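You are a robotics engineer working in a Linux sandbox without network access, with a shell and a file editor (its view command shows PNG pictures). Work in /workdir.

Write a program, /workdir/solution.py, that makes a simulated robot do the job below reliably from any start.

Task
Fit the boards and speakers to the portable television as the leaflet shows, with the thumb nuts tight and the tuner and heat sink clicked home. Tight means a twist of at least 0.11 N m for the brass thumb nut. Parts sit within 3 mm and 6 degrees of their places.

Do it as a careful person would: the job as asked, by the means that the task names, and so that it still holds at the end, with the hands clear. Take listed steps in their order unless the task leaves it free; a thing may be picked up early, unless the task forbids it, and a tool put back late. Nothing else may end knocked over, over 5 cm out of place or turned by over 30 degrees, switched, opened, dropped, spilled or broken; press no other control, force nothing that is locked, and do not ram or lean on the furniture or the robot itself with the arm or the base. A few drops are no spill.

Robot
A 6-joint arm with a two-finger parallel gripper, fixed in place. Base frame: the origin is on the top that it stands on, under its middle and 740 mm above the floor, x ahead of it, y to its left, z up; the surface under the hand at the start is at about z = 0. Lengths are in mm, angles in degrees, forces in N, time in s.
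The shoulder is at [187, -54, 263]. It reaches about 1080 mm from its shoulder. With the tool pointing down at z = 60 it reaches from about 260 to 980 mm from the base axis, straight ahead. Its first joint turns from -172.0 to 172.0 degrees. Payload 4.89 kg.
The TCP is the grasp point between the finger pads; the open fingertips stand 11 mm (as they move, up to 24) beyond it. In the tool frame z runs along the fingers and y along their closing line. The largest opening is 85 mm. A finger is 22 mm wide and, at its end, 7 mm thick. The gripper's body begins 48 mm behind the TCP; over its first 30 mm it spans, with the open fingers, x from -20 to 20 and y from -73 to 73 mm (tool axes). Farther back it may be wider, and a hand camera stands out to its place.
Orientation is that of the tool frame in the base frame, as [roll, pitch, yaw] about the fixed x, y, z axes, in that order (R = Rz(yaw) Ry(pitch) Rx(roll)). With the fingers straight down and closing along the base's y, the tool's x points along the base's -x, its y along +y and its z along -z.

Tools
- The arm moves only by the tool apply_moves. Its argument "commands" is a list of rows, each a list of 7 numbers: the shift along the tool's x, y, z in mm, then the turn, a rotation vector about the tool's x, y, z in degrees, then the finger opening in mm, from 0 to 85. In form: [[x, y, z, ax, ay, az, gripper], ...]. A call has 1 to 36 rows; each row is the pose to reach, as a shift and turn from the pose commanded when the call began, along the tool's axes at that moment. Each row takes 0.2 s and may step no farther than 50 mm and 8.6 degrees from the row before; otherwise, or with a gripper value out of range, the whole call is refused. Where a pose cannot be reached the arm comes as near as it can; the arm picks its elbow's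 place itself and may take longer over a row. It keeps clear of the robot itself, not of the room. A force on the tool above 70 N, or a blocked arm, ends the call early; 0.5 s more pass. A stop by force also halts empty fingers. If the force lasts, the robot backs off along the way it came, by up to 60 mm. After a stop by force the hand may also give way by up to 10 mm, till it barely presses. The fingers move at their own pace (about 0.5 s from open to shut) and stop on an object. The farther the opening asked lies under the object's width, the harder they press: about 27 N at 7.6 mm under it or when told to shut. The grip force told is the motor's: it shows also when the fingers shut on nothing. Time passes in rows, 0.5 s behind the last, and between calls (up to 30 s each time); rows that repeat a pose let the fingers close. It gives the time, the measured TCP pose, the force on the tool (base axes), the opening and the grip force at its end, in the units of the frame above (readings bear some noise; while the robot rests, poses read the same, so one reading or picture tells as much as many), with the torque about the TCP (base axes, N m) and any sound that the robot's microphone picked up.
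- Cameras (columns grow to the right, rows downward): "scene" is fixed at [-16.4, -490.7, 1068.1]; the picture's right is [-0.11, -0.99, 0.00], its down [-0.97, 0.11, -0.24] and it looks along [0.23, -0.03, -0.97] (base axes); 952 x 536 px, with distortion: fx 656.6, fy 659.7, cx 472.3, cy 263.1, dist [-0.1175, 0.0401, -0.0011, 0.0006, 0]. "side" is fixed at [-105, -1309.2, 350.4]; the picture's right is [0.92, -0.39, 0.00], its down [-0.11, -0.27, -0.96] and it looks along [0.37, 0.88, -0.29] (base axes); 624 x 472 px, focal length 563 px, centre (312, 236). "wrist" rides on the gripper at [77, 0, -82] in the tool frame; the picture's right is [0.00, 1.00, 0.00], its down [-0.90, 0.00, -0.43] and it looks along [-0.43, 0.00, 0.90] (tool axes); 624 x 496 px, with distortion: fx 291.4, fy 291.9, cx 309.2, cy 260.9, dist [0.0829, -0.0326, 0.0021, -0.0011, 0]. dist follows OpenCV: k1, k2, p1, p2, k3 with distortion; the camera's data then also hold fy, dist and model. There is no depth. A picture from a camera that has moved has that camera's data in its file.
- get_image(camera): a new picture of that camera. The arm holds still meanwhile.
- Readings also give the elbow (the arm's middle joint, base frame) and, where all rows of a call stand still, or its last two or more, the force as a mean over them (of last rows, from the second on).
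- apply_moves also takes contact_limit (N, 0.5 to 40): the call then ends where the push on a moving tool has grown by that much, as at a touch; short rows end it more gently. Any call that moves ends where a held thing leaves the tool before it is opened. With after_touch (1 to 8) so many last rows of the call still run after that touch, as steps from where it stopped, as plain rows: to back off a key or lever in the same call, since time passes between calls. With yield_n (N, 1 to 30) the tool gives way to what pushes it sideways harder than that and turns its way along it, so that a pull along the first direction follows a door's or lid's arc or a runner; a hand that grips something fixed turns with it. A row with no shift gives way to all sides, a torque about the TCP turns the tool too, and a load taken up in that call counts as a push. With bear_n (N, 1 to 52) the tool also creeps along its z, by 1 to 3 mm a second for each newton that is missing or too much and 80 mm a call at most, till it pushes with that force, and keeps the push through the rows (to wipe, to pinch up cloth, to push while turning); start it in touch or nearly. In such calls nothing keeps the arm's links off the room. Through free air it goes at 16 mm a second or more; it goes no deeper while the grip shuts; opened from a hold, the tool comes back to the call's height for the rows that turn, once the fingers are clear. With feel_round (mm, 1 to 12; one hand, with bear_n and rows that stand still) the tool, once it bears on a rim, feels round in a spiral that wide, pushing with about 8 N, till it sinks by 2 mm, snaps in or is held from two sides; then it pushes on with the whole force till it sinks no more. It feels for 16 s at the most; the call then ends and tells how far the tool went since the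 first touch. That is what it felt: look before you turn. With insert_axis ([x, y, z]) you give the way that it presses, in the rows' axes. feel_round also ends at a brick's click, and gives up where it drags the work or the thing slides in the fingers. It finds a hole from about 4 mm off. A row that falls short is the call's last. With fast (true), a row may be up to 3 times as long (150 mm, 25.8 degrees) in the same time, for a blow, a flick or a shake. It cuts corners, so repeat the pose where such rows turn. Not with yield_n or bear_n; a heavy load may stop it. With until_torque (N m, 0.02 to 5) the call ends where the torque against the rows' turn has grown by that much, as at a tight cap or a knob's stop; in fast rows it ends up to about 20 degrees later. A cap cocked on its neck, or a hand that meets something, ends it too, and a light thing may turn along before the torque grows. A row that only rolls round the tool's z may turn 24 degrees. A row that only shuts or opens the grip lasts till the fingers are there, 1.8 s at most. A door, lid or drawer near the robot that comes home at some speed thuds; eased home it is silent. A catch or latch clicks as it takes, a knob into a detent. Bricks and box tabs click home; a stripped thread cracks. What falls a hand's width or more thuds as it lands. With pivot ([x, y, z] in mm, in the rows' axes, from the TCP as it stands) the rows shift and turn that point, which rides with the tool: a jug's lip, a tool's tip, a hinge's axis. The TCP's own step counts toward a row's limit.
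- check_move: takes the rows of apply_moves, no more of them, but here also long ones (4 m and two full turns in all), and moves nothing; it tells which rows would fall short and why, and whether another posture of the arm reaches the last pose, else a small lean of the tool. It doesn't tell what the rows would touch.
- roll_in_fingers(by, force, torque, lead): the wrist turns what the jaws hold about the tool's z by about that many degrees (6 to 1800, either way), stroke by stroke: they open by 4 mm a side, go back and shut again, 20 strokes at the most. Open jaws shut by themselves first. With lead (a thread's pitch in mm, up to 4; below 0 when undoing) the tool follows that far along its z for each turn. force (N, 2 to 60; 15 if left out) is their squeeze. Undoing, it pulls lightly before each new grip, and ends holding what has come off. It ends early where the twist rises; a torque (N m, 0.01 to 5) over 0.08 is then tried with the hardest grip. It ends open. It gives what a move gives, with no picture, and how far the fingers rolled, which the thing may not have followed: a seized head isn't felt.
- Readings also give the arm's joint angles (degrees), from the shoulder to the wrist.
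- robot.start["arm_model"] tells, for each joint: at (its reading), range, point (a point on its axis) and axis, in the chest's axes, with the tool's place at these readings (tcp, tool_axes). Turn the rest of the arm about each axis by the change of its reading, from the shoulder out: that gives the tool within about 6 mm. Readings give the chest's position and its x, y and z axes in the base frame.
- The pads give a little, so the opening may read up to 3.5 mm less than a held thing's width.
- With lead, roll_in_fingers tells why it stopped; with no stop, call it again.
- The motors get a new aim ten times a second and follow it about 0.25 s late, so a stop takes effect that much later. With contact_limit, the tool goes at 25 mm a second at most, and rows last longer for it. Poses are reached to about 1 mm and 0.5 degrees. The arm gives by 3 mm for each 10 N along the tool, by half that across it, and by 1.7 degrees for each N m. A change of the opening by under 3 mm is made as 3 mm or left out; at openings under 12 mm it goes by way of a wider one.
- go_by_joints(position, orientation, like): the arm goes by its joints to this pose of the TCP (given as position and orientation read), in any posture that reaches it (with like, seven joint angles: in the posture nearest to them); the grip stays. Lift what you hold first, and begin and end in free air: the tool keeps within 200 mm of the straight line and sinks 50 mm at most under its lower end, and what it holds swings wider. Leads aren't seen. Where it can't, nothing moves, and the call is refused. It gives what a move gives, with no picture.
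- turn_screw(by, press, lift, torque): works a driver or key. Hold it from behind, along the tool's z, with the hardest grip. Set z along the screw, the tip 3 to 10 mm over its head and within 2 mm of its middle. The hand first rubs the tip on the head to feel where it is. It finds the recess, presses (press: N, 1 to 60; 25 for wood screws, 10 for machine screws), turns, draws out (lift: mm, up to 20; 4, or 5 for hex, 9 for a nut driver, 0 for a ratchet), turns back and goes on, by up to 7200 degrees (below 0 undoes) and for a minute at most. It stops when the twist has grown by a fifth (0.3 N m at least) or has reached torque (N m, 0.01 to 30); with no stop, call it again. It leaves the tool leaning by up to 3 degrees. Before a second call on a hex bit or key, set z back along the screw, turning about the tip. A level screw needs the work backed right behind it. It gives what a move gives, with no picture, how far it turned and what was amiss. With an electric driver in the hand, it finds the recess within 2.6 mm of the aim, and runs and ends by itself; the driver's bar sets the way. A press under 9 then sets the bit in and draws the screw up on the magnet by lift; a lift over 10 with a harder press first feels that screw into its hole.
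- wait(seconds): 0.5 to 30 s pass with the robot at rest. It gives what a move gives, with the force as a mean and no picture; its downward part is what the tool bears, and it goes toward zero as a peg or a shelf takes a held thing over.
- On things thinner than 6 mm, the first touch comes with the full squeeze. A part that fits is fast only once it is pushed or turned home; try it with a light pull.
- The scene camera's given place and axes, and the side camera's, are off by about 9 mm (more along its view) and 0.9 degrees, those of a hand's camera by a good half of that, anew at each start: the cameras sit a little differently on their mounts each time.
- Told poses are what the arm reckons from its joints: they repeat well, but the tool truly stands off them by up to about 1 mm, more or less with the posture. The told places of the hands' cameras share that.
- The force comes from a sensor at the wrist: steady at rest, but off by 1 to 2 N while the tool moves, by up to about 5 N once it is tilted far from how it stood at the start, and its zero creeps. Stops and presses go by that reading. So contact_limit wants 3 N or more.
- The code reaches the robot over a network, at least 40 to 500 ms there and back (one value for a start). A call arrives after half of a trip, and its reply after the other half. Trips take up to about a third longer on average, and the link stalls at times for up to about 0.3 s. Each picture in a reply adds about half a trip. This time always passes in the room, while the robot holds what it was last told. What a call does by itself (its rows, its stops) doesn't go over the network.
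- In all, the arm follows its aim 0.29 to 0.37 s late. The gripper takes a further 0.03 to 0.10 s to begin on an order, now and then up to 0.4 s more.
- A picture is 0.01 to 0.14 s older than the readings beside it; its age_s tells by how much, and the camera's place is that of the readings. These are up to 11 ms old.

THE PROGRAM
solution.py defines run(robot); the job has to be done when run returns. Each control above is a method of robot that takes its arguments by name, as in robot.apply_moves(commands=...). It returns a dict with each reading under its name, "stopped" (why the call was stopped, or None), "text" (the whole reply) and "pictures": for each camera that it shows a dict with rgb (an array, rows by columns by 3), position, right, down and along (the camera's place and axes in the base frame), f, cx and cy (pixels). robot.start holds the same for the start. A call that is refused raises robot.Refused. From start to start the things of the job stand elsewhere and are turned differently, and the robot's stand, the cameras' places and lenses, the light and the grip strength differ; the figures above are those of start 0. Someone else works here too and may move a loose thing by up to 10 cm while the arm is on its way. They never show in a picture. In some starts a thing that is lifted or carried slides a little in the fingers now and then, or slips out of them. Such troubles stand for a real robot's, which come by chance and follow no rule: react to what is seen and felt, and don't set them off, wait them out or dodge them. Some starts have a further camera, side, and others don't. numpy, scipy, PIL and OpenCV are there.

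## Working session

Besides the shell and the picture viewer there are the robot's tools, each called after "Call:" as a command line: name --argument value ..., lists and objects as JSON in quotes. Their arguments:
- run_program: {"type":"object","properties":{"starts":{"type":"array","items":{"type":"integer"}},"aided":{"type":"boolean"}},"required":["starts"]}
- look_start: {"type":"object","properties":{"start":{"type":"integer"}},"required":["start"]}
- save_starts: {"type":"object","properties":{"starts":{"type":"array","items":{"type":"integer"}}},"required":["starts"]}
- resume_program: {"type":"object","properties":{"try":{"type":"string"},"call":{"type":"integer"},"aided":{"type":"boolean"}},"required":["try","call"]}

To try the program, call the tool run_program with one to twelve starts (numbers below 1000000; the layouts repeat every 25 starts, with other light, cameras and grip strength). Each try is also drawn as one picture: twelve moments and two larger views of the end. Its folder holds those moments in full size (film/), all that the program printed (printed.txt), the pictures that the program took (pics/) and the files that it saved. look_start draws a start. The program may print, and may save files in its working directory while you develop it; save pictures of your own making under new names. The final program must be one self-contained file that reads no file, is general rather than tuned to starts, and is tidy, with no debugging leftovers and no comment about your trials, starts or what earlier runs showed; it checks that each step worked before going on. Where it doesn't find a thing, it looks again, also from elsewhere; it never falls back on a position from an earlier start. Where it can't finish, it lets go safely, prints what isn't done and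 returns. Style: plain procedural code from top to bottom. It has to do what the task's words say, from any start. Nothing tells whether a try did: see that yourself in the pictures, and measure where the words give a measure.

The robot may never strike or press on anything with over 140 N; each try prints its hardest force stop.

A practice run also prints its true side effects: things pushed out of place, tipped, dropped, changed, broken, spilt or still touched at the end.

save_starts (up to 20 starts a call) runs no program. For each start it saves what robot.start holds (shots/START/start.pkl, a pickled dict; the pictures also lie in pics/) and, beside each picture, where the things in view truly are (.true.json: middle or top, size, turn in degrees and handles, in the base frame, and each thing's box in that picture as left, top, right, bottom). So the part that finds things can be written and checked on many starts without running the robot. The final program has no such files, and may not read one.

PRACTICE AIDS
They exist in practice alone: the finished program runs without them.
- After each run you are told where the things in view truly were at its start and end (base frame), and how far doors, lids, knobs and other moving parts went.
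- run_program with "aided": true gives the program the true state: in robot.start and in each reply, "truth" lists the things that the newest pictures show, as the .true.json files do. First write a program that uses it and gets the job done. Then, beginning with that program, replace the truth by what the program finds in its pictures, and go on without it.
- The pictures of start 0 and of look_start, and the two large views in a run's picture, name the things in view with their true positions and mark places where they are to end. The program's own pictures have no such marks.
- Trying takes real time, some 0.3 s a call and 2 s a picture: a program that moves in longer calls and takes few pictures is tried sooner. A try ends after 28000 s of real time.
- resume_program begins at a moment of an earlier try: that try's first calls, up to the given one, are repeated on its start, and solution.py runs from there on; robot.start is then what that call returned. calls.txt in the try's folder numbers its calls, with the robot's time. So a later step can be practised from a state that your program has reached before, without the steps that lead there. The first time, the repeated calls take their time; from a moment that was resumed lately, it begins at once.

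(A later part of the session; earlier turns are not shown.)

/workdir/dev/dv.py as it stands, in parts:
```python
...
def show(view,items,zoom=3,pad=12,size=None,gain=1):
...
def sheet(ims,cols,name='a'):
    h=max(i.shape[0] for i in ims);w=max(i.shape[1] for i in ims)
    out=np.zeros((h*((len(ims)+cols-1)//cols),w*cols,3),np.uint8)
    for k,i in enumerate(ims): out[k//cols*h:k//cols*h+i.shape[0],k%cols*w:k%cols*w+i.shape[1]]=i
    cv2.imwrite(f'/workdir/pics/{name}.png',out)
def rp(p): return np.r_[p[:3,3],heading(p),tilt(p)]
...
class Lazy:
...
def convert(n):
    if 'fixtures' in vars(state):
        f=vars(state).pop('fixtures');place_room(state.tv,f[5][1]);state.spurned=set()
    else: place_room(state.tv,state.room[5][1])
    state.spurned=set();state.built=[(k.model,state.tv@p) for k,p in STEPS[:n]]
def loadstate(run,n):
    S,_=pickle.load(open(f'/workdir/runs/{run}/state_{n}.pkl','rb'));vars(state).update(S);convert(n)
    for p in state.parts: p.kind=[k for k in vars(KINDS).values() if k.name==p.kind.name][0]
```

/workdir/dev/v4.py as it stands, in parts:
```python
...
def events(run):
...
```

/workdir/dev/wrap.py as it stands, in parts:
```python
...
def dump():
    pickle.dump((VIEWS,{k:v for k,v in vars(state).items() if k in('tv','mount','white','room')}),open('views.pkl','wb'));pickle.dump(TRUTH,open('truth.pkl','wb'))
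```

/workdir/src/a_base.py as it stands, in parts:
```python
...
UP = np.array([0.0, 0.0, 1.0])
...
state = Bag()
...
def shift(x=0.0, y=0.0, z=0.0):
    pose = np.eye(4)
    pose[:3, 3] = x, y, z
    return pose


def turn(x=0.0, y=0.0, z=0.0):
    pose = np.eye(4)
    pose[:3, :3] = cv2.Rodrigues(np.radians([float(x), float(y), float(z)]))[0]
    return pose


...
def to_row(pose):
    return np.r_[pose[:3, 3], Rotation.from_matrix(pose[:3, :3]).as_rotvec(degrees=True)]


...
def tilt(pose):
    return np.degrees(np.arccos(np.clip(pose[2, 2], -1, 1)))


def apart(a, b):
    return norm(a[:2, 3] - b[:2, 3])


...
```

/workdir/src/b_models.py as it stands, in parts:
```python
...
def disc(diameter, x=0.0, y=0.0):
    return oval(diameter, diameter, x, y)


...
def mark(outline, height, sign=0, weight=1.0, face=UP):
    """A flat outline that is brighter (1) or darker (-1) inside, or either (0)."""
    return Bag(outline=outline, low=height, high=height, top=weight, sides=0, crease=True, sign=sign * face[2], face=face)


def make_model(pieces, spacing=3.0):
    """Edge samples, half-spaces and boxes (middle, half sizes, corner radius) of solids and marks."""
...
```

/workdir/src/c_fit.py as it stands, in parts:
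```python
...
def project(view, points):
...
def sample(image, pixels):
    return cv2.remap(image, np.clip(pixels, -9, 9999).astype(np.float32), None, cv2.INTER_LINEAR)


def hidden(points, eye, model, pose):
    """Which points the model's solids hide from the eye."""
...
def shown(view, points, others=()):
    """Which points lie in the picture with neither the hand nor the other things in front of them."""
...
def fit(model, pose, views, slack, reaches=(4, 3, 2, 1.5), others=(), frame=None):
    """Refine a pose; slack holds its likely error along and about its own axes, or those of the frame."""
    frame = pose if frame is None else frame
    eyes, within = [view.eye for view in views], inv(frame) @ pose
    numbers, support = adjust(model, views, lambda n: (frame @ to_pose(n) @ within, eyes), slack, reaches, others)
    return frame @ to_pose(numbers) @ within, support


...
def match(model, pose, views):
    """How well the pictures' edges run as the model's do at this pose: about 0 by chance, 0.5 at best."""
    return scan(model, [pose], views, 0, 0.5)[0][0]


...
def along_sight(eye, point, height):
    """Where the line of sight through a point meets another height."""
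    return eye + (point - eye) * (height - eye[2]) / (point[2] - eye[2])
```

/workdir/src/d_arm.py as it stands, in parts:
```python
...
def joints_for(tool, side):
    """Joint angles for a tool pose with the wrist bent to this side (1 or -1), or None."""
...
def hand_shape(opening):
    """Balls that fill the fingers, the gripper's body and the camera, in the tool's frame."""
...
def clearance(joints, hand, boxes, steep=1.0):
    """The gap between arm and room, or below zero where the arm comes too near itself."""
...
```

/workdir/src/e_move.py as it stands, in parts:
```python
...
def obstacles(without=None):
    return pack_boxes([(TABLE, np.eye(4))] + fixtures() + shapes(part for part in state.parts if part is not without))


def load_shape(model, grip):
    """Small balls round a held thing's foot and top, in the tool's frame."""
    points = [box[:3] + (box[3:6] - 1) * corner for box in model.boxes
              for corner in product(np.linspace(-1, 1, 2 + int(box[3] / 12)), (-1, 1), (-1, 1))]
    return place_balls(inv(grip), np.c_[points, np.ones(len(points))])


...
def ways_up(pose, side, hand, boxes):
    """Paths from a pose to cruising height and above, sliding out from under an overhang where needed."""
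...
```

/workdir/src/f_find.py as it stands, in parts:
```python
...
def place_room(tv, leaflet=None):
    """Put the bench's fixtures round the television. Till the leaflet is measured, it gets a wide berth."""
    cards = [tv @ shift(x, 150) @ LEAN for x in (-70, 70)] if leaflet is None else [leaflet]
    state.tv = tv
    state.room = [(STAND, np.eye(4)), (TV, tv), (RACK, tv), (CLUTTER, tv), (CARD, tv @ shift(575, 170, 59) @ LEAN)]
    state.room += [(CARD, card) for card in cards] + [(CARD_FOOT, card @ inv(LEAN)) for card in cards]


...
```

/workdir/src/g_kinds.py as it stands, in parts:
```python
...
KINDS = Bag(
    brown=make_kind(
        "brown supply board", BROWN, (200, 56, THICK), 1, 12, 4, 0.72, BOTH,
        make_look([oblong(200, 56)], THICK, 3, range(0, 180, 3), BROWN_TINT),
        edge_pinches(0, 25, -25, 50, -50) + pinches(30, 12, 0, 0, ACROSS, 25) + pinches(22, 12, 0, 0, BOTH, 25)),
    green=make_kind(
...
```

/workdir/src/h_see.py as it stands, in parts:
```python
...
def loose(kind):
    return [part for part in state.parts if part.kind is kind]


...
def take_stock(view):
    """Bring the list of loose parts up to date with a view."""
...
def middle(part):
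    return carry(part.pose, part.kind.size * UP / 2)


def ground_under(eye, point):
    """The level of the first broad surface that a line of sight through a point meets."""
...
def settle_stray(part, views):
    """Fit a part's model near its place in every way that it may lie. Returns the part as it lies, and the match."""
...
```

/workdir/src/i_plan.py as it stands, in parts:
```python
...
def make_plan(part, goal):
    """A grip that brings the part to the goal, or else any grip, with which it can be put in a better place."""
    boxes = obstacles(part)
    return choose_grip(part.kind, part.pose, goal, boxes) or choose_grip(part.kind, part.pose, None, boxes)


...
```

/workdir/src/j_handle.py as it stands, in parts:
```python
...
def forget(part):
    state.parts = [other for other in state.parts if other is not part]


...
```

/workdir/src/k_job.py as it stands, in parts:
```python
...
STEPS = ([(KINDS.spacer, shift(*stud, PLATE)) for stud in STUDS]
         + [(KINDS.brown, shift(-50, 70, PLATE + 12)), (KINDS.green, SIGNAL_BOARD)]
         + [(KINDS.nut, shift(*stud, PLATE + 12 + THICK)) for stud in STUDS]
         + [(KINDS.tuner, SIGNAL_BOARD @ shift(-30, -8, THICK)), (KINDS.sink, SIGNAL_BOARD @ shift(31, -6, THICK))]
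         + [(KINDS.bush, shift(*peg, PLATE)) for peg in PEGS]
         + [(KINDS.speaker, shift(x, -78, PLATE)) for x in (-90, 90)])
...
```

View /workdir/runs/023_start305/film.png

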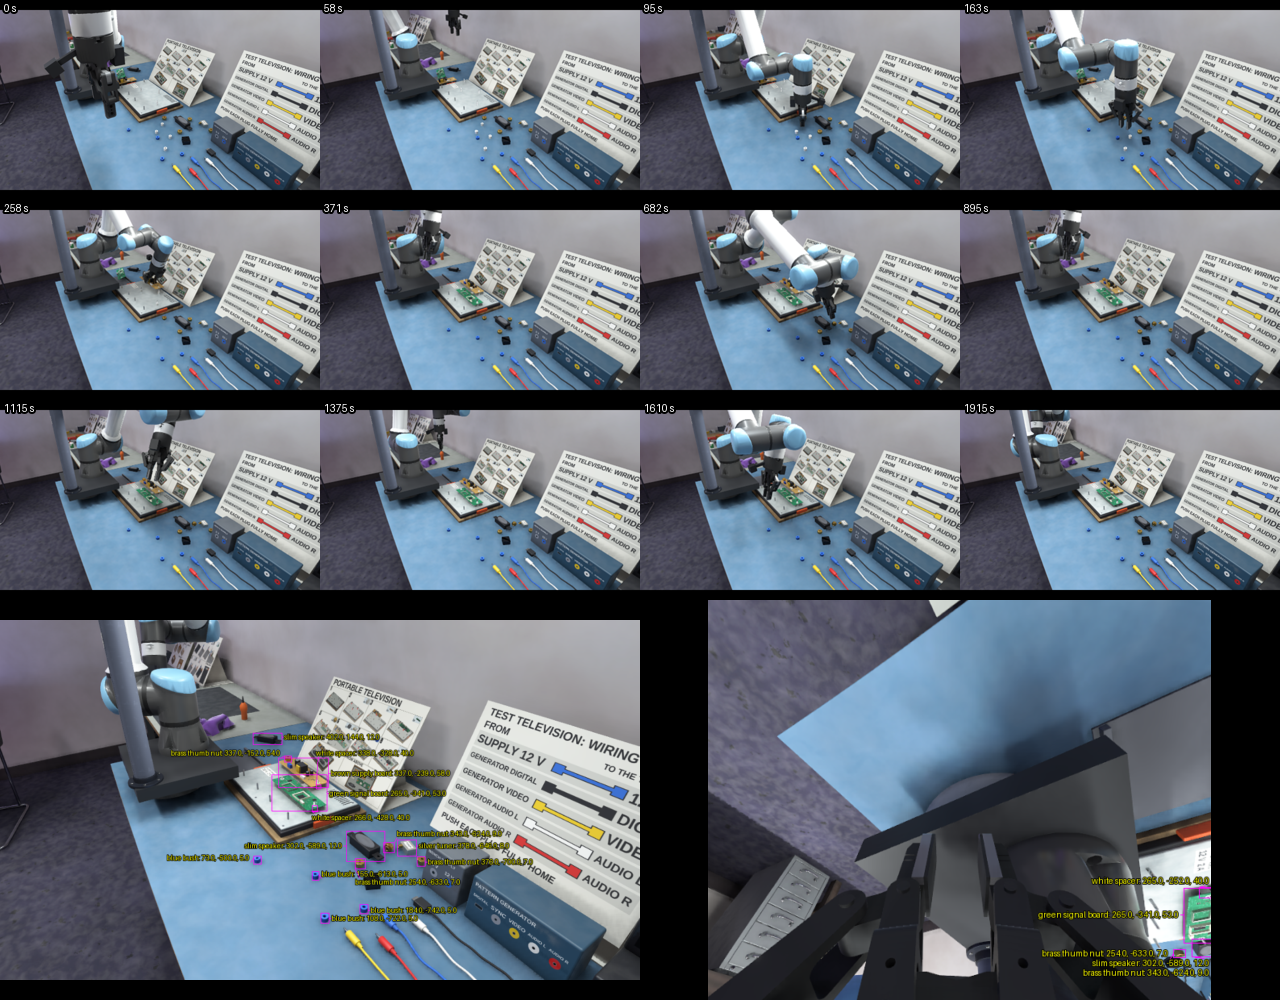

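```bash
cd /workdir && grep -v survey runs/023_start305/log.txt | sed -n '/KEPT 7/,$p' | head -40 | cut -c1-330; grep -v survey runs/023_start312/log.txt | sed -n '/KEPT 4/,/KEPT 5/p' | cut -c1-250
```

```text
[238 620] KEPT 7
[243 630] look brass thumb nut [ 351.01 -583.63    0.      0.      0.  ] 0.94 grip 0.0 19.4 cost 2.78 1
[244 630] hover [ 350.9  -583.84    0.      0.      0.  ] 0.91
[246 634] creep [-0.1  -0.67 -0.16] [0.4, -0.2, 0.5]  None
[248 635] grip 19.3 19.9 [0.8, 0.1, 0.8] [0.1 0.  0.  0.  0.  0. ] 0.75
[249 637] creep [ 0.   -0.87 -0.36] [1.0, -0.4, -0.7]  None
[251 637]   ! apply_moves stopped in row 6: the held thing left the tool; the commanded pose is now the measured one None  [ 351. -584.  110.]
[251 639] CARRY FAILED 44 stopped in row 6: the held thing left the tool; the commanded pose is now the measured one 10.1 [ 351.  -583.7  110.3  179.9  179.9]
[251 639] SLIP [ 351.  -583.7  110.3  179.9  179.9]
[260 656] search brass thumb nut 2 3 192 [(0.04, [-230.0, -481.0, 7.0]), (0.02, [-266.0, -446.0, 7.0])]
[263 663] search brass thumb nut 2 3 195 [(0.04, [-230.0, -481.0, 7.0]), (0.02, [-266.0, -446.0, 7.0]), (0.76, [341.0, -628.0, 7.0]), (0.17, [311.0, -611.0, 7.0]), (0.19, [353.0, -580.0, 7.0]), (0.09, [260.0, -507.0, 7.0])]
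[269 676] stray brass thumb nut [(90, 0.29), (180, 0.27), (0, 0.27), (135, 0.26), (47, 0.26), (180, 0.25), (48, 0.25)] [ 336.96 -627.43    9.7  -151.63   90.  ] 0.67
[269 676] NOT SEEN brass thumb nut
[275 691] search brass thumb nut 2 3 192 [(0.08, [-177.0, -917.0, 7.0]), (0.03, [-232.0, -486.0, 7.0])]
[278 698] search brass thumb nut 2 3 195 [(0.08, [-177.0, -917.0, 7.0]), (0.03, [-232.0, -486.0, 7.0]), (0.09, [521.0, -969.0, 7.0]), (0.08, [415.0, -881.0, 7.0]), (0.1, [295.0, -644.0, 7.0]), (0.17, [312.0, -608.0, 7.0]), (0.19, [352.0, -580.0, 7.0]), (0.09, [260.0, -509.0, 7.0])]
[281 706] search brass thumb nut 2 3 189 [(0.08, [-177.0, -917.0, 7.0]), (0.03, [-232.0, -486.0, 7.0]), (0.09, [521.0, -969.0, 7.0]), (0.08, [415.0, -881.0, 7.0]), (0.1, [295.0, -644.0, 7.0]), (0.17, [312.0, -608.0, 7.0]), (0.19, [352.0, -580.0, 7.0]), (0.09, [260.0, -509.0, 7.0]), (0.13, [-353.0, -339.0, 7.0]), (0.12, [-389.0, 
[287 722] search brass thumb nut 2 3 238 [(0.08, [-177.0, -917.0, 7.0]), (0.03, [-232.0, -486.0, 7.0]), (0.09, [521.0, -969.0, 7.0]), (0.08, [415.0, -881.0, 7.0]), (0.1, [295.0, -644.0, 7.0]), (0.17, [312.0, -608.0, 7.0]), (0.19, [352.0, -580.0, 7.0]), (0.09, [260.0, -509.0, 7.0]), (0.13, [-353.0, -339.0, 7.0]), (0.12, [-389.0, 
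[290 730] search brass thumb nut 2 3 205 [(0.08, [-177.0, -917.0, 7.0]), (0.03, [-232.0, -486.0, 7.0]), (0.09, [521.0, -969.0, 7.0]), (0.08, [415.0, -881.0, 7.0]), (0.1, [295.0, -644.0, 7.0]), (0.17, [312.0, -608.0, 7.0]), (0.19, [352.0, -580.0, 7.0]), (0.09, [260.0, -509.0, 7.0]), (0.13, [-353.0, -339.0, 7.0]), (0.12, [-389.0, 
[297 750] search brass thumb nut 2 3 198 [(0.08, [-177.0, -917.0, 7.0]), (0.03, [-232.0, -486.0, 7.0]), (0.09, [521.0, -969.0, 7.0]), (0.08, [415.0, -881.0, 7.0]), (0.1, [295.0, -644.0, 7.0]), (0.17, [312.0, -608.0, 7.0]), (0.19, [352.0, -580.0, 7.0]), (0.09, [260.0, -509.0, 7.0]), (0.13, [-353.0, -339.0, 7.0]), (0.12, [-389.0, 
[338 857] stray brass thumb nut [(90, 0.06), (90, 0.06), (134, 0.06), (135, 0.05), (136, 0.05), (0, 0.05), (90, 0.05)] [ 352.45 -576.15    9.7    -0.11   90.  ] 0.16
[338 857] NOT SEEN brass thumb nut
[344 873] search brass thumb nut 2 3 192 [(0.1, [-177.0, -916.0, 7.0]), (0.1, [-306.0, -497.0, 7.0]), (0.03, [-246.0, -497.0, 7.0]), (0.05, [-231.0, -475.0, 7.0]), (0.05, [-284.0, -464.0, 7.0])]
[347 880] search brass thumb nut 2 3 195 [(0.1, [-177.0, -916.0, 7.0]), (0.1, [-306.0, -497.0, 7.0]), (0.03, [-246.0, -497.0, 7.0]), (0.05, [-231.0, -475.0, 7.0]), (0.05, [-284.0, -464.0, 7.0]), (0.07, [522.0, -971.0, 7.0]), (0.06, [416.0, -875.0, 7.0]), (0.09, [260.0, -508.0, 7.0])]
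[350 889] search brass thumb nut 2 3 189 [(0.1, [-177.0, -916.0, 7.0]), (0.1, [-306.0, -497.0, 7.0]), (0.03, [-246.0, -497.0, 7.0]), (0.05, [-231.0, -475.0, 7.0]), (0.05, [-284.0, -464.0, 7.0]), (0.07, [522.0, -971.0, 7.0]), (0.06, [416.0, -875.0, 7.0]), (0.09, [260.0, -508.0, 7.0]), (0.07, [-338.0, -317.0, 7.0]), (0.11, [-391.0
[356 904] search brass thumb nut 2 3 238 [(0.1, [-177.0, -916.0, 7.0]), (0.1, [-306.0, -497.0, 7.0]), (0.03, [-246.0, -497.0, 7.0]), (0.05, [-231.0, -475.0, 7.0]), (0.05, [-284.0, -464.0, 7.0]), (0.07, [522.0, -971.0, 7.0]), (0.06, [416.0, -875.0, 7.0]), (0.09, [260.0, -508.0, 7.0]), (0.07, [-338.0, -317.0, 7.0]), (0.11, [-391.0
[359 914] search brass thumb nut 2 3 205 [(0.1, [-177.0, -916.0, 7.0]), (0.1, [-306.0, -497.0, 7.0]), (0.03, [-246.0, -497.0, 7.0]), (0.05, [-231.0, -475.0, 7.0]), (0.05, [-284.0, -464.0, 7.0]), (0.07, [522.0, -971.0, 7.0]), (0.06, [416.0, -875.0, 7.0]), (0.09, [260.0, -508.0, 7.0]), (0.07, [-338.0, -317.0, 7.0]), (0.11, [-391.0
[366 935] search brass thumb nut 2 3 198 [(0.1, [-177.0, -916.0, 7.0]), (0.1, [-306.0, -497.0, 7.0]), (0.03, [-246.0, -497.0, 7.0]), (0.05, [-231.0, -475.0, 7.0]), (0.05, [-284.0, -464.0, 7.0]), (0.07, [522.0, -971.0, 7.0]), (0.06, [416.0, -875.0, 7.0]), (0.09, [260.0, -508.0, 7.0]), (0.07, [-338.0, -317.0, 7.0]), (0.11, [-391.0
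[408 1081] stray brass thumb nut [(90, 0.1), (44, 0.06), (133, 0.05), (90, 0.04), (90, 0.03), (43, 0.03), (135, 0.03)] [-359.31 -302.4    24.4   -43.24   89.99] 0.31
[408 1081] NOT SEEN brass thumb nut
[415 1115] search brass thumb nut 2 3 192 [(0.05, [-162.0, -892.0, 7.0]), (0.07, [-295.0, -614.0, 7.0]), (0.07, [-305.0, -496.0, 7.0]), (0.04, [-269.0, -493.0, 7.0]), (0.05, [-286.0, -463.0, 7.0])]
[418 1123] search brass thumb nut 2 3 195 [(0.05, [-162.0, -892.0, 7.0]), (0.07, [-295.0, -614.0, 7.0]), (0.07, [-305.0, -496.0, 7.0]), (0.04, [-269.0, -493.0, 7.0]), (0.05, [-286.0, -463.0, 7.0]), (0.14, [540.0, -1000.0, 7.0]), (0.16, [525.0, -975.0, 7.0]), (0.09, [259.0, -508.0, 7.0])]
[421 1132] search brass thumb nut 2 3 189 [(0.05, [-162.0, -892.0, 7.0]), (0.07, [-295.0, -614.0, 7.0]), (0.07, [-305.0, -496.0, 7.0]), (0.04, [-269.0, -493.0, 7.0]), (0.05, [-286.0, -463.0, 7.0]), (0.14, [540.0, -1000.0, 7.0]), (0.16, [525.0, -975.0, 7.0]), (0.09, [259.0, -508.0, 7.0]), (0.06, [-365.0, -321.0, 7.0])]
[427 1148] search brass thumb nut 2 3 238 [(0.05, [-162.0, -892.0, 7.0]), (0.07, [-295.0, -614.0, 7.0]), (0.07, [-305.0, -496.0, 7.0]), (0.04, [-269.0, -493.0, 7.0]), (0.05, [-286.0, -463.0, 7.0]), (0.14, [540.0, -1000.0, 7.0]), (0.16, [525.0, -975.0, 7.0]), (0.09, [259.0, -508.0, 7.0]), (0.06, [-365.0, -321.0, 7.0])]
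[430 1159] search brass thumb nut 2 3 205 [(0.05, [-162.0, -892.0, 7.0]), (0.07, [-295.0, -614.0, 7.0]), (0.07, [-305.0, -496.0, 7.0]), (0.04, [-269.0, -493.0, 7.0]), (0.05, [-286.0, -463.0, 7.0]), (0.14, [540.0, -1000.0, 7.0]), (0.16, [525.0, -975.0, 7.0]), (0.09, [259.0, -508.0, 7.0]), (0.06, [-365.0, -321.0, 7.0]), (0.02, [25
[437 1181] search brass thumb nut 2 3 198 [(0.05, [-162.0, -892.0, 7.0]), (0.07, [-295.0, -614.0, 7.0]), (0.07, [-305.0, -496.0, 7.0]), (0.04, [-269.0, -493.0, 7.0]), (0.05, [-286.0, -463.0, 7.0]), (0.14, [540.0, -1000.0, 7.0]), (0.16, [525.0, -975.0, 7.0]), (0.09, [259.0, -508.0, 7.0]), (0.06, [-365.0, -321.0, 7.0]), (0.02, [25
[471 1272] NOT SEEN brass thumb nut
[478 1298] search brass thumb nut 2 3 192 [(0.07, [-177.0, -918.0, 7.0]), (0.03, [-285.0, -483.0, 7.0]), (0.05, [-230.0, -471.0, 7.0])]
[481 1306] search brass thumb nut 2 3 195 [(0.07, [-177.0, -918.0, 7.0]), (0.03, [-285.0, -483.0, 7.0]), (0.05, [-230.0, -471.0, 7.0]), (0.13, [539.0, -999.0, 7.0]), (0.17, [311.0, -611.0, 7.0]), (0.09, [260.0, -509.0, 7.0])]
[484 1315] search brass thumb nut 2 3 189 [(0.07, [-177.0, -918.0, 7.0]), (0.03, [-285.0, -483.0, 7.0]), (0.05, [-230.0, -471.0, 7.0]), (0.13, [539.0, -999.0, 7.0]), (0.17, [311.0, -611.0, 7.0]), (0.09, [260.0, -509.0, 7.0]), (0.06, [-399.0, -347.0, 7.0]), (0.1, [-339.0, -337.0, 7.0])]
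[490 1331] search brass thumb nut 2 3 238 [(0.07, [-177.0, -918.0, 7.0]), (0.03, [-285.0, -483.0, 7.0]), (0.05, [-230.0, -471.0, 7.0]), (0.13, [539.0, -999.0, 7.0]), (0.17, [311.0, -611.0, 7.0]), (0.09, [260.0, -509.0, 7.0]), (0.06, [-399.0, -347.0, 7.0]), (0.1, [-339.0, -337.0, 7.0]), (0.08, [492.0, -341.0, 7.0])]
[125 202] KEPT 4
[130 214] look brown supply board [ 970.99 -282.33   15.79  -89.97    0.57] 0.89 grip 21.0 56 cost 25.78 1
[131 214] hover [ 970.77 -281.7    16.21  -89.91    0.21] 0.84
[133 217] creep [-0.18 -0.33 -0.05] [-0.5, -1.2, -0.1]  None
[135 218] grip 55.9 32.0 [-0.2, -0.5, 0.5] [-0.04 -0.06  0.37 -0.05  0.14 -0.03] 0.68
[136 220] creep [-0.28 -0.33 -0.45] [-0.2, -0.4, -1.5]  None
[137 222] CARRY FAILED 1 None 55.9 [ 970.6 -254.9   72.4   90.3  155.9]
[139 230] CARRY FAILED 2 None 55.9 [ 970.2 -254.3  132.3   89.8  155.6]
[141 235] CARRY FAILED 2 None 55.9 [ 967.1  -254.3   174.7    89.9   155.59]
[143 239] CARRY FAILED 2 None 55.9 [ 965.2  -253.3   200.2    89.9   155.57]
[144 241] CARRY FAILED 1 None 55.9 [ 963.   -253.5   219.8    89.9   155.26]
[146 245] CARRY FAILED 2 None 55.9 [ 958.6  -252.6   253.6    89.9   155.11]
[148 257] creep [-1.1  0.3 35.7] [0.4, -0.4, 1.3] stopped in row 10: the force o None
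[148 257] PUT ASIDE [ 958.43 -280.08   14.4   -89.5     2.17] 5.15
[156 265] stray brown supply board [(0, 0.72), (1, 0.72), (0, 0.72), (0, 0.72), (0, 0.72), (0, 0.72), (0, 0.72)] [ 957.87 -279.43   16.13  -89.43    0.44] 0.88
[158 295] look brown supply board [ 957.87 -279.43   16.13  -89.43    0.44] 0.88 grip 15.0 56 cost 20.96 1
[159 295] hover [ 957.98 -279.54   15.91  -89.34    0.24] 0.88
[161 300] creep [ 0.09  0.25 -0.37] [0.0, -0.3, 0.7]  None
[163 301] grip 55.9 31.7 [-0.3, -0.9, 0.7] [ 0.2   0.42 -0.07 -0.1  -0.02  0.03] 0.82
[164 303] creep [ 0.09  0.25 -0.67] [-0.5, -0.5, -1.1]  None
[167 308] hand [-0.2   0.01  0.1  -0.07 -0.04 -0.09] 0.74 55.9
[167 308] tv [ 0.2   0.04 -0.05  0.04  0.06  0.03] 0.85
[169 312] creep [-0.17 -0.11  1.19] [-0.5, -0.8, 2.1]  None
[172 315] tv [0.29 0.05 0.04 0.02 0.04 0.02] 0.82
[172 315] seat [ 0.02 -0.17 -0.24  0.05 -0.3  -0.12] 0.56 0.8
[190 353] KEPT 5
```

```bash
cd /workdir/dev && tail -4 ../runs/023_start305/calls.txt; cat > x5.py <<'E'
from dv import *
loadstate('023_start312',4);kind=KINDS.brown;part=loose(kind)[0];goal=state.tv@STEPS[4][1]
part.pose=shift(970.8,-281.7,16.2)@turn(z=-89.9)
plan=make_plan(part,goal);print(plan.grip.cost,rp(plan.pick.pose),plan.pick.joints,plan.place.joints);forget(part)
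hand=np.r_[hand_shape(56),hand_shape(47),load_shape(kind.model,plan.grip.pose)];boxes=obstacles()
for z in (0,8,38,68,98,150,200,230):
    t=shift(0,0,z)@plan.pick.pose;print(z,joints_for(t,1),len(ways_up(t,1,hand,boxes)), joints_for(t,1) is not None and clearance(joints_for(t,1),hand,boxes,3))
E
python3 x5.py
```

```text
672 1874.5 s check_move
673 1882.6 s apply_moves
674 1887.1 s apply_moves
675 1887.3 s get_image
35.0 [ 971.7  -281.7    53.86 -179.9   168.  ] [-26.59  77.55  24.63 112.94  84.64 -26.18] [-35.6   52.62  70.29 129.98  99.72  53.67]
0 [-26.59  77.55  24.63 112.94  84.64 -26.18] 2 -0.5999999999996888
8 [-26.59  77.01  24.55 112.32  84.64 -26.18] 2 23.39999999999963
38 [-26.59  75.25  23.74 109.75  84.64 -26.18] 2 70.6961017486315
68 [-26.59  73.9   22.1  106.75  84.64 -26.18] 2 122.16843543605087
98 [-26.59  73.05  19.43 103.23  84.64 -26.18] 2 193.64174812496512
150 [-26.59  73.9   10.09  94.74  84.64 -26.18] 1 246.73180498711426
200 None 0 False
230 None 0 False
```

```bash
cd /workdir/dev && cat > x6.py <<'E'
from dv import *
L=Lazy('023_start305');loadstate('023_start305',7);vs=[L[266],L[269]];kind=KINDS.nut
for v in vs: take_stock(v)
print([(p.kind.name,rp(p.pose)) for p in state.parts if apart(p.pose,shift(343,-624))<100])
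part=Bag(kind=kind,pose=shift(341,-628,0),trouble=0,eye=L[263].eye[:3,3])
p,s=settle_stray(part,vs);print(middle(p),s)
sheet([show(v,[(kind.model,p.pose)]*k+[(make_model([mark(disc(60),0)],40),shift(343,-624,9))],size=400,gain=1.3) for k in (0,1) for v in vs],4)
E
python3 x6.py
```

```text
[('brass thumb nut', array([ 375.66, -699.46,    0.  ,    0.  ,    0.  ])), ('slim speaker', array([ 302.84, -587.93,    0.  ,   90.65,    0.  ])), ('tuner', array([ 383.58, -646.52,    0.  , -105.07,    0.  ])), ('brass thumb nut', array([ 255.2 , -632.14,    0.  ,    0.  ,    0.  ]))]
stray brass thumb nut [(0, 0.3), (90, 0.29), (180, 0.29), (180, 0.28), (136, 0.27), (136, 0.25), (134, 0.24)] [ 345.57 -622.46    0.01   -0.      0.03] 0.4614447794373514
[ 345.56 -622.46    7.01] 0.2998067632636529
```

View /workdir/pics/a.png

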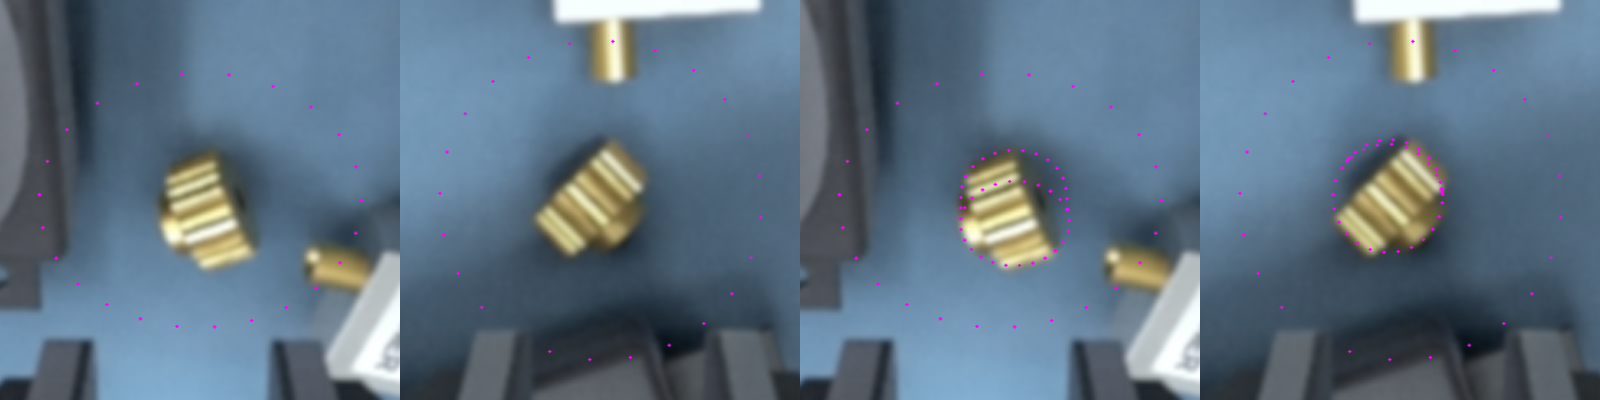

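```bash
cd /workdir/dev && cat > x7.py <<'E'
from dv import *
log=lambda *a:None
K={k.name:k for k in vars(KINDS).values()}
def stands_out(model,pose,views,point,span):
    ticks=np.linspace(-span,span,60);out=[]
    for view in views:
        eye=view.eye[:3,3];pts=point+np.array([(x,y,span*1.5) for x in ticks for y in ticks])@view.eye[:3,:3].T*[1,1,1]
        c=point+(point-eye)/norm(point-eye)*span*1.5;pts=c+np.array([(x,y,0) for x in ticks for y in ticks])@view.eye[:3,:3].T
        pts=pts[shown(view,pts)]
        inside=hidden(pts,eye,model,pose)*1.;col=sample(view.log,project(view,pts)[None])[0];col=col-col.mean(0)
        F=np.c_[col,col.mean(1)**2,np.ones(len(col))]
        out.append(1-np.var(inside-F@np.linalg.lstsq(F,inside,rcond=None)[0])/(np.var(inside)+1e-9) if inside.any() else 0)
    return np.mean(out)
_b=best_of;LAST=[]
def best_of(f):
    f=list(f);LAST[:]=f;return _b(f)
def case(tag,kind,views,pt,eye,tl,at):
    part=Bag(kind=kind,pose=shift(*pt-kind.size*UP/2),eye=eye,trouble=0);settle_stray(part,views);rows=[]
    c=middle(_b(LAST)[0])
    for p,m in LAST:
        t=tilt(p.pose);e=min(abs(t-tl),abs(180-t-tl) if kind.ring and kind is not KINDS.nut else 999)
        rows.append((m,p.support,stands_out(kind.model,p.pose,views,c,kind.radius*1.3+10),t,e<15 and (at is None or norm(middle(p)[:2]-at[:2])<4)))
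    OUT.append((tag,kind.name,tl,np.array(rows,float)));pickle.dump(OUT,open('/tmp/cands.pkl','wb'))
OUT=[]
for run,n,k,calls,pt,tl in (('023_start305',7,'nut',(266,269),(343,-624,9),90),('021_start275',6,'nut',(296,299),(326,-507,41),180),('021_start281',16,'speaker',(657,660),(476,-2,12),90),('021_start281',3,'spacer',(147,150),(314,-527,40),0),('021_start281',11,'sink',(424,427),(330,-647,9),0),('023_start301',10,'tuner',(338,341),(676,-271,8),0),
  ('021_start275',6,'nut',(222,225),(192,-180,11),-99),('021_start275',6,'nut',(261,264),(350,-585,41),-99),('021_start275',6,'nut',(243,246),(246,-476,54),-99),('021_start281',11,'sink',(395,398),(117,26,80),-99),('021_start281',16,'speaker',(567,570),(231,-150,16),-99),('023_start305',7,'nut',(538,541),(311,-611,7),-99)):
    L=Lazy(run);convert(n);cs=[c for c in L.F if calls[0]-2<=c<=calls[1]][-2:];pt=np.array(pt,float)
    case(run[-3:],getattr(KINDS,k),[L[c] for c in cs],pt,pt+100*UP,tl,None)
E=pickle.load(open('/tmp/events.pkl','rb'))
for n,e in enumerate(E):
    kind=K[e['kind']];state.tv=e['fixtures'][2][1];place_room(state.tv,e['fixtures'][5][1]);state.built=e['fixtures'][7:];state.white=e['white'];state.parts=[]
    eye=e['views'][0].eye[:3,3];pt=e['at']+[.1*kind.radius+2,-2,0];pt=along_sight(eye,pt,ground_under(eye,pt)+kind.size[2]/2)
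    case(n,kind,e['views'][1:],pt,eye,e['tl'],e['at'])
E
time python3 x7.py; cat > x8.py <<'E'
import pickle,numpy as np
for tag,k,tl,r in pickle.load(open('/tmp/cands.pkl','rb')):
    m,s,o,t,ok=r.T;ok=ok>0;line=f'{tag:>4} {k.split()[-1]:8}{tl:4}'
    for name,v in (('m',m),('s',s),('o',o),('m*o',m*o),('mso',(m*s*o)**(1/3))):
        line+=f' | {name} {v[ok].max() if ok.any() else 0:.2f}/{v[~ok].max() if (~ok).any() else 0:.2f}'
    print(line)
E
python3 x8.py
```

```text
stray brass thumb nut [(90, 0.29), (141, 0.27), (137, 0.27), (0, 0.27), (180, 0.26), (47, 0.26), (180, 0.25)] [ 336.91 -627.24    9.7  -151.73   90.  ] 0.6677114894622017Traceback (most recent call last):
  File "/workdir/dev/x7.py", line 28, in <module>
    case(run[-3:],getattr(KINDS,k),[L[c] for c in cs],pt,pt+100*UP,tl,None)
    ~~~~^^^^^^^^^^^^^^^^^^^^^^^^^^^^^^^^^^^^^^^^^^^^^^^^^^^^^^^^^^^^^^^^^^^
  File "/workdir/dev/x7.py", line 19, in case
    c=middle(_b(LAST)[0])
  File "<string>", line 1058, in middle
AttributeError: 'NoneType' object has no attribute 'pose'

real	0m4.908s
user	0m3.824s
sys	0m0.142s
Traceback (most recent call last):
  File "/workdir/dev/x8.py", line 2, in <module>
    for tag,k,tl,r in pickle.load(open('/tmp/cands.pkl','rb')):
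                                  ~~~~^^^^^^^^^^^^^^^^^^^^^^^
FileNotFoundError: [Errno 2] No such file or directory: '/tmp/cands.pkl'
```

```bash
cd /workdir/dev && sed -i 's/^def case(/import dv;dv.best_of=best_of;dv.log=log\ndef case(/' x7.py && time python3 x7.py; python3 x8.py
```

```text
 305 nut       90 | m 0.29/0.27 | s 0.67/0.53 | o 0.87/0.78 | m*o 0.25/0.21 | mso 0.55/0.47
 275 nut      180 | m 0.47/0.45 | s 0.73/0.76 | o 0.81/0.81 | m*o 0.38/0.34 | mso 0.65/0.64
 281 speaker   90 | m 0.39/0.24 | s 0.62/0.45 | o 0.86/0.71 | m*o 0.32/0.13 | mso 0.58/0.39
 281 spacer     0 | m 0.25/0.20 | s 0.60/0.48 | o 0.65/0.50 | m*o 0.17/0.08 | mso 0.46/0.34
 281 sink       0 | m 0.60/0.49 | s 0.71/0.71 | o 0.80/0.79 | m*o 0.48/0.36 | mso nan/0.62
 301 tuner      0 | m 0.52/0.48 | s 0.67/0.72 | o 0.89/0.79 | m*o 0.46/0.37 | mso 0.68/0.64
 275 nut      -99 | m 0.00/0.27 | s 0.00/0.58 | o 0.00/0.34 | m*o 0.00/0.04 | mso 0.00/nan
 275 nut      -99 | m 0.00/0.30 | s 0.00/0.50 | o 0.00/0.21 | m*o 0.00/0.04 | mso 0.00/0.25
 275 nut      -99 | m 0.00/0.16 | s 0.00/0.48 | o 0.00/0.22 | m*o 0.00/0.03 | mso 0.00/nan
 281 sink     -99 | m 0.00/0.40 | s 0.00/0.43 | o 0.00/0.45 | m*o 0.00/0.16 | mso 0.00/0.40
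 281 speaker  -99 | m 0.00/0.27 | s 0.00/0.44 | o 0.00/0.29 | m*o 0.00/0.06 | mso 0.00/0.29
 305 nut      -99 | m 0.00/0.25 | s 0.00/0.48 | o 0.00/0.38 | m*o 0.00/0.07 | mso 0.00/0.30
   0 speaker    0 | m 0.53/0.45 | s 0.59/0.65 | o 0.47/0.47 | m*o 0.25/0.22 | mso 0.53/nan
   1 nut       90 | m 0.31/0.25 | s 0.58/0.52 | o 0.68/0.55 | m*o 0.21/0.13 | mso 0.50/0.40
   2 nut        0 | m 0.44/0.30 | s 0.72/0.46 | o 0.92/0.92 | m*o 0.40/0.26 | mso 0.65/0.49
   3 bush       0 | m 0.55/0.37 | s 0.82/0.49 | o 0.89/0.79 | m*o 0.49/0.29 | mso 0.74/0.49
   4 bush      90 | m 0.40/0.33 | s 0.78/0.46 | o 0.93/0.80 | m*o 0.37/0.26 | mso 0.63/0.49
   5 spacer   180 | m 0.58/0.42 | s 0.84/0.59 | o 0.63/0.55 | m*o 0.37/0.19 | mso 0.67/0.48
   6 spacer    90 | m 0.46/0.38 | s 0.81/0.48 | o 0.92/0.85 | m*o 0.42/0.32 | mso 0.70/nan
   7 speaker   90 | m 0.48/0.35 | s 0.58/0.62 | o 0.15/0.16 | m*o 0.07/0.03 | mso 0.34/0.28
   8 nut      144 | m 0.42/0.39 | s 0.58/0.62 | o 0.89/0.87 | m*o 0.36/0.34 | mso 0.60/0.59
   9 nut       90 | m 0.38/0.30 | s 0.73/0.51 | o 0.79/0.66 | m*o 0.30/0.19 | mso 0.60/0.44
  10 bush      49 | m 0.45/0.42 | s 0.74/0.54 | o 0.77/0.68 | m*o 0.34/0.29 | mso 0.63/nan
  11 bush     180 | m 0.55/0.40 | s 0.77/0.50 | o 0.82/0.66 | m*o 0.45/0.27 | mso 0.70/0.50
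  12 spacer    90 | m 0.44/0.40 | s 0.90/0.50 | o 0.90/0.84 | m*o 0.40/0.33 | mso 0.71/0.54
  13 spacer    90 | m 0.39/0.32 | s 0.62/0.43 | o 0.84/0.80 | m*o 0.33/0.25 | mso 0.59/0.48
  14 spacer     0 | m 0.53/0.35 | s 0.76/0.46 | o 0.80/0.68 | m*o 0.42/0.20 | mso 0.68/0.45
  15 board      0 | m 0.73/0.43 | s 0.87/0.33 | o 0.67/0.61 | m*o 0.49/0.25 | mso 0.75/nan
  16 speaker    0 | m 0.58/0.51 | s 0.63/0.84 | o 0.87/0.87 | m*o 0.50/0.44 | mso 0.68/0.72
  17 spacer     0 | m 0.54/0.38 | s 0.85/0.49 | o 0.73/0.60 | m*o 0.40/0.23 | mso 0.69/0.48
  18 spacer     0 | m 0.52/0.37 | s 0.75/0.48 | o 0.80/0.66 | m*o 0.42/0.21 | mso 0.68/0.45
  19 spacer     0 | m 0.54/0.37 | s 0.85/0.47 | o 0.81/0.74 | m*o 0.43/0.22 | mso 0.72/0.45
  20 speaker   90 | m 0.42/0.33 | s 0.58/0.40 | o 0.64/0.59 | m*o 0.27/0.17 | mso 0.54/nan
  21 speaker   90 | m 0.43/0.27 | s 0.61/0.48 | o 0.83/0.69 | m*o 0.36/0.13 | mso 0.60/nan
  22 nut        0 | m 0.47/0.32 | s 0.74/0.43 | o 0.88/0.89 | m*o 0.41/0.27 | mso 0.67/0.47
  23 bush       0 | m 0.56/0.38 | s 0.89/0.49 | o 0.92/0.83 | m*o 0.51/0.32 | mso 0.77/0.54
  24 bush     180 | m 0.54/0.35 | s 0.82/0.47 | o 0.91/0.76 | m*o 0.49/0.25 | mso 0.74/0.49
  25 spacer     0 | m 0.54/0.36 | s 0.82/0.48 | o 0.78/0.72 | m*o 0.42/0.20 | mso 0.70/0.45
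  26 spacer    90 | m 0.41/0.33 | s 0.72/0.47 | o 0.80/0.75 | m*o 0.33/0.24 | mso 0.62/0.48
real	4m7.958s
user	3m32.656s
sys	0m16.841s
/workdir/dev/x8.py:4: RuntimeWarning: invalid value encountered in power
  for name,v in (('m',m),('s',s),('o',o),('m*o',m*o),('mso',(m*s*o)**(1/3))):
```

```bash
cd /workdir && grep -h -B4 -A3 BLOCKED runs/023_start3{01,04}/log.txt | cut -c1-190; grep -v survey runs/023_start312/log.txt | sed -n '/KEPT 15/,$p' | cut -c1-200
```

```text
[476 1362] hand [-0.11  0.14 -0.08  0.   -0.06  0.  ] 0.89 14.5
[476 1362] tv [ 0.18  0.47 -0.01  0.01  0.   -0.01] 0.77
[478 1366] creep [-0.66  0.33 16.78] [0.1, 0.7, 0.8] stopped in row 7: the force on None
[479 1368] creep [-0.86  0.33 16.28] [0.3, 0.7, 0.5] stopped in row 5: the force on None
[479 1368] BLOCKED 14.78
[480 1368]   ! apply_moves stopped in row 3: it sank and bears again, or is held from two sides; the commanded pose is now the measured one None  [ 544. -205.   59.]
[480 1371] felt [ -1.29   0.8  -17.  ] [0.6, -0.3, 1.7] stopped in row 3: it sank and bears again, or is held from two sides; the commanded pose is now the measured one
[483 1374] tv [-0.21 -0.48 -0.54 -0.02 -0.01 -0.04] 0.89
--
[499 1416] hand [ 0.05  0.13  0.06 -0.01  0.06  0.  ] 0.63 14.3
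[499 1416] tv [-0.03 -0.17 -0.03  0.    0.   -0.01] 0.84
[501 1420] creep [-0.32 -0.33 17.78] [0.0, 1.0, 0.9] stopped in row 7: the force on None
[502 1421] creep [-0.22  0.47 16.68] [0.4, 1.5, -0.1] stopped in row 4: the force on None
[502 1421] BLOCKED 15.18
[503 1421]   ! apply_moves stopped in row 3: it sank and bears again, or is held from two sides; the commanded pose is now the measured one None  [ 189. -430.   60.]
[503 1430] felt [ -1.09   1.09 -16.8 ] [0.9, 0.4, 1.3] stopped in row 3: it sank and bears again, or is held from two sides; the commanded pose is now the measured one
[506 1433] tv [-0.21 -0.22 -0.42 -0.01 -0.01 -0.06] 0.85
[465 1394] KEPT 15
[470 1404] look blue bush [ 300.64 -264.88    0.      0.      0.  ] 0.85 grip 0.0 15 cost 8.34 1
[471 1404] hover [ 300.51 -264.74    0.     15.      0.  ] 0.9
[473 1408] creep [ 0.03 -0.4  -0.16] [-0.1, -0.1, 1.2]  None
[475 1409] grip 13.5 24.6 [-0.1, 0.1, 1.1] [0.22 0.17 0.   0.   0.   0.  ] 0.75
[476 1412] creep [-0.07  0.1   0.04] [-0.3, -0.5, 0.4]  None
[479 1418] hand [0.01 0.17 0.02 0.01 0.07 0.  ] 0.65 13.5
[479 1418] tv [ 0.19 -0.32 -0.35 -0.01 -0.    0.05] 0.88
[481 1421] creep [ 0.36 -0.21 18.34] [-0.8, 0.6, 1.7] stopped in row 6: the force on None
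[482 1423] creep [ 0.06  0.09 17.14] [-1.7, 1.4, 0.0] stopped in row 5: the force on None
[482 1423] BLOCKED 15.64
[483 1423]   ! apply_moves stopped in row 3: it sank and bears again, or is held from two sides; the commanded pose is now the measured one None  [ 570. -239.   60.]
[483 1432] felt [ -1.11   0.36 -16.4 ] [0.4, -0.3, 1.9] stopped in row 3: it sank and bears again, or is held from two sides; the commanded pose is now the measured one
[486 1435] tv [-0.22 -0.28 -0.35 -0.   -0.    0.06] 0.79
[486 1435] seat [ 0.23  0.18 -0.12 -0.18  0.21 -0.  ] 0.49 0.38
[489 1438] KEPT 16
[494 1448] look slim speaker [ 993.82 -447.52    0.     36.19    0.  ] 0.65 grip 50.5 74 cost 67.23 1
[495 1448] hover [ 994.18 -447.76    0.     35.91    0.  ] 0.68
[497 1452] creep [-0.35  0.11 -0.54] [-0.1, -1.8, 1.1]  None
[499 1454] grip 74.0 39.4 [0.8, -1.5, 1.4] [ 0.26 -0.06  0.    0.    0.   -0.4 ] 0.51
[500 1455] creep [ 0.05  0.11 -0.14] [-0.3, -1.0, 0.5]  None
[503 1462] hand [-0.15  0.14  0.12 -0.01  0.01 -0.19] 0.46 74.0
[503 1462] tv [-0.38 -0.76 -0.09 -0.01  0.02 -0.01] 0.8
[505 1467] creep [0.57 0.19 2.32] [-0.6, -0.5, 3.8]  None
[508 1470] tv [-0.13  0.6   0.2   0.   -0.01 -0.03] 0.83
[508 1470] seat [ 0.12  0.15 -0.25 -0.12 -0.05  0.19] 0.55 0.43
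[511 1473] KEPT 17
[516 1484] look slim speaker [ 405.44 -432.37    0.     -3.9     0.  ] 0.67 grip 0.0 34 cost 1.95 1
[517 1484] hover [ 405.01 -432.2     0.     -4.16    0.  ] 0.54
[519 1488] creep [0.47 0.05 0.08] [0.2, -0.4, 1.5]  None
[521 1489] grip 34.0 32.4 [0.4, -0.5, 2.0] [ 0.28  0.11  0.    0.    0.   -0.09] 0.58
[522 1491] creep [ 0.17  0.25 -0.22] [-1.2, -1.0, 0.3]  None
[524 1491]   ! apply_moves stopped in row 10: the held thing left the tool; the commanded pose is now the measured one None  [ 457. -403.  122.]
[524 1494] CARRY FAILED 4 stopped in row 10: the held thing left the tool; the commanded pose is now the measured one 24.8 [ 457.1  -402.6   122.    176.6   179.64]
[524 1494] SLIP [ 457.1  -402.6   122.    176.6   179.64]
[533 1506] stray slim speaker [(0, 0.54), (0, 0.54), (0, 0.54), (0, 0.54), (0, 0.54), (0, 0.47), (0, 0.46)] [ 431.42 -418.3     0.     -3.77    0.  ] 0.63
[535 1534] look slim speaker [ 431.42 -418.3     0.     -3.77    0.  ] 0.63 grip 0.0 34 cost 3.05 1
[536 1534] hover [ 431.79 -418.17    0.    176.39    0.  ] 0.62
[538 1538] creep [-0.12  0.03 -0.21] [-0.2, -1.6, 2.1]  None
[540 1540] grip 34.0 32.8 [0.2, -0.9, 1.3] [ 0.01  0.22  0.   -0.   -0.   -0.17] 0.53
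[541 1541] creep [-0.12 -0.07 -0.71] [-0.6, -0.9, 0.8]  None
[544 1548] hand [ 0.57  0.07  0.21 -0.05 -0.38  0.36] 0.29 34.0
[544 1548] tv [-0.17  0.07  0.1   0.    0.    0.02] 0.78
[546 1550] creep [ 0.26 -0.68 15.3 ] [0.5, -0.5, 3.7] stopped in row 3: the force on None
[546 1550] BLOCKED 13.8
[547 1550]   ! apply_moves stopped in row 3: it sank and bears again, or is held from two sides; the commanded pose is now the measured one None  [ 620. -239.   79.]
[547 1560] felt [0.06 0.32 0.3 ] [-0.5, -1.4, 2.7] stopped in row 3: it sank and bears again, or is held from two sides; the commanded pose is now the measured one
[549 1561] hand [ 0.19  0.09  0.08 -0.01 -0.39  0.17] 0.31 34.0
[549 1561] tv [-0.25 -0.05  0.14  0.01  0.    0.03] 0.82
[551 1564] creep [ 0.9   0.11 15.18] [-0.5, -1.0, 3.6] stopped in row 3: the force on None
[551 1564] BLOCKED 13.68
[552 1582] felt [ 0.18  1.03 -0.33] [3.1, -0.9, 4.7] None
[555 1583]   ! apply_moves stopped in row 30: the held thing left the tool; the commanded pose is now the measured one None  [ 389. -398.   54.]
[555 1592] CARRY FAILED 2 stopped in row 30: the held thing left the tool; the commanded pose is now the measured one 24.8 [ 388.6  -397.6    54.5     0.7   179.28]
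[564 1605] stray slim speaker [(0, 0.56), (0, 0.56), (0, 0.56), (0, 0.56), (0, 0.53), (0, 0.48), (180, 0.36)] [ 388.77 -396.34    0.      5.      0.  ] 0.65
[566 1630] look slim speaker [ 388.77 -396.34    0.      5.      0.  ] 0.65 grip 0.0 34 cost 3.59 1
[567 1630] hover [ 388.11 -396.09    0.      4.72    0.  ] 0.53
[569 1634] creep [0.19 0.44 0.37] [-0.1, -0.6, 1.7]  None
[571 1635] grip 34.0 32.3 [0.4, -0.5, 2.2] [ 0.33  0.4   0.   -0.   -0.    0.02] 0.55
[572 1637] creep [-0.21 -0.16 -0.13] [0.2, -0.5, 0.0]  None
[575 1644] hand [ 0.16  0.04  0.01 -0.03 -0.15  0.02] 0.58 34.0
[575 1644] tv [ 0.4   0.36 -0.09  0.   -0.    0.04] 0.78
[577 1648] creep [-0.26 -0.59  1.51] [-0.6, -0.2, 1.0] stopped in row 9: the force on None
[580 1651] tv [-0.24 -0.05 -0.04  0.01 -0.01 -0.02] 0.88
[580 1651] seat [0.17 0.03 0.35 0.17 0.18 0.14] 0.55 0.61
```

```bash
cd /workdir/dev && cat > x9.py <<'E'
from dv import *
L=Lazy('023_start312');convert(17);kind=KINDS.speaker
a,b=L[540],L[544]
p=fit(kind.model,shift(431.8,-418.2)@turn(z=176.3),[a],[1,1,0,0,0,1])[0];rel=inv(a.tool)@p
q=b.tool@rel;frame=b.tool@shift(0,0,18)
res=[]
for dx,dz,ry in product(range(-12,13,3),range(-3,13,3),range(-12,13,6)):
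    g=frame@shift(dx,0,dz)@turn(y=ry)@inv(frame)@q;res.append((match(kind.plain,g,[b]),dx,dz,ry,g))
res.sort(key=lambda r:-r[0])
for r in res[:5]:
    f,s=fit(kind.model,r[4],[b],[2,.4,2,.5,4,.5],frame=frame);print(r[:4],to_row(inv(frame)@f@inv(q)@frame),s,match(kind.plain,f,[b]))
f,s=fit(kind.model,res[0][4],[b],[2,.4,2,.5,4,.5],frame=frame)
sheet([show(a,[(kind.model,p)],size=520,gain=1.5),show(b,[(kind.model,q)],size=520,gain=1.5),show(b,[(kind.model,f)],size=520,gain=1.5)],3)
E
python3 x9.py; grep -h " hand " ../runs/02[0-3]*/log.txt | awk '{print $(NF-1)}' | sort -n | head -12 | tr '\n' ' '
```

```text
(np.float64(0.3493258851772123), 0, 12, 0) [-0.94 -0.22 14.25  0.17  0.3  -0.23] 0.6162039120826168 0.4988873172068364
(np.float64(0.28548945231775685), 0, 12, -12) [ -0.37   0.2   12.53  -0.09 -12.54   0.17] 0.35492269488913347 0.2917923256148189
(np.float64(0.27134428296602875), 0, 12, 6) [-0.62 -0.12 13.64 -0.04  3.43 -0.11] 0.4409601478390102 0.36747330090625696
(np.float64(0.2690337986418633), 3, 12, 12) [ 1.94  0.09 13.5  -0.01 10.49  0.08] 0.3754618303926582 0.3014943330858401
(np.float64(0.2664762330002643), 3, 12, 6) [ 1.57  0.12 14.18  0.04  5.24 -0.21] 0.43808772709809013 0.3438621196834609
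0.29 0.31 0.46 0.49 0.51 0.53 0.53 0.54 0.56 0.56 0.57 0.57 
```

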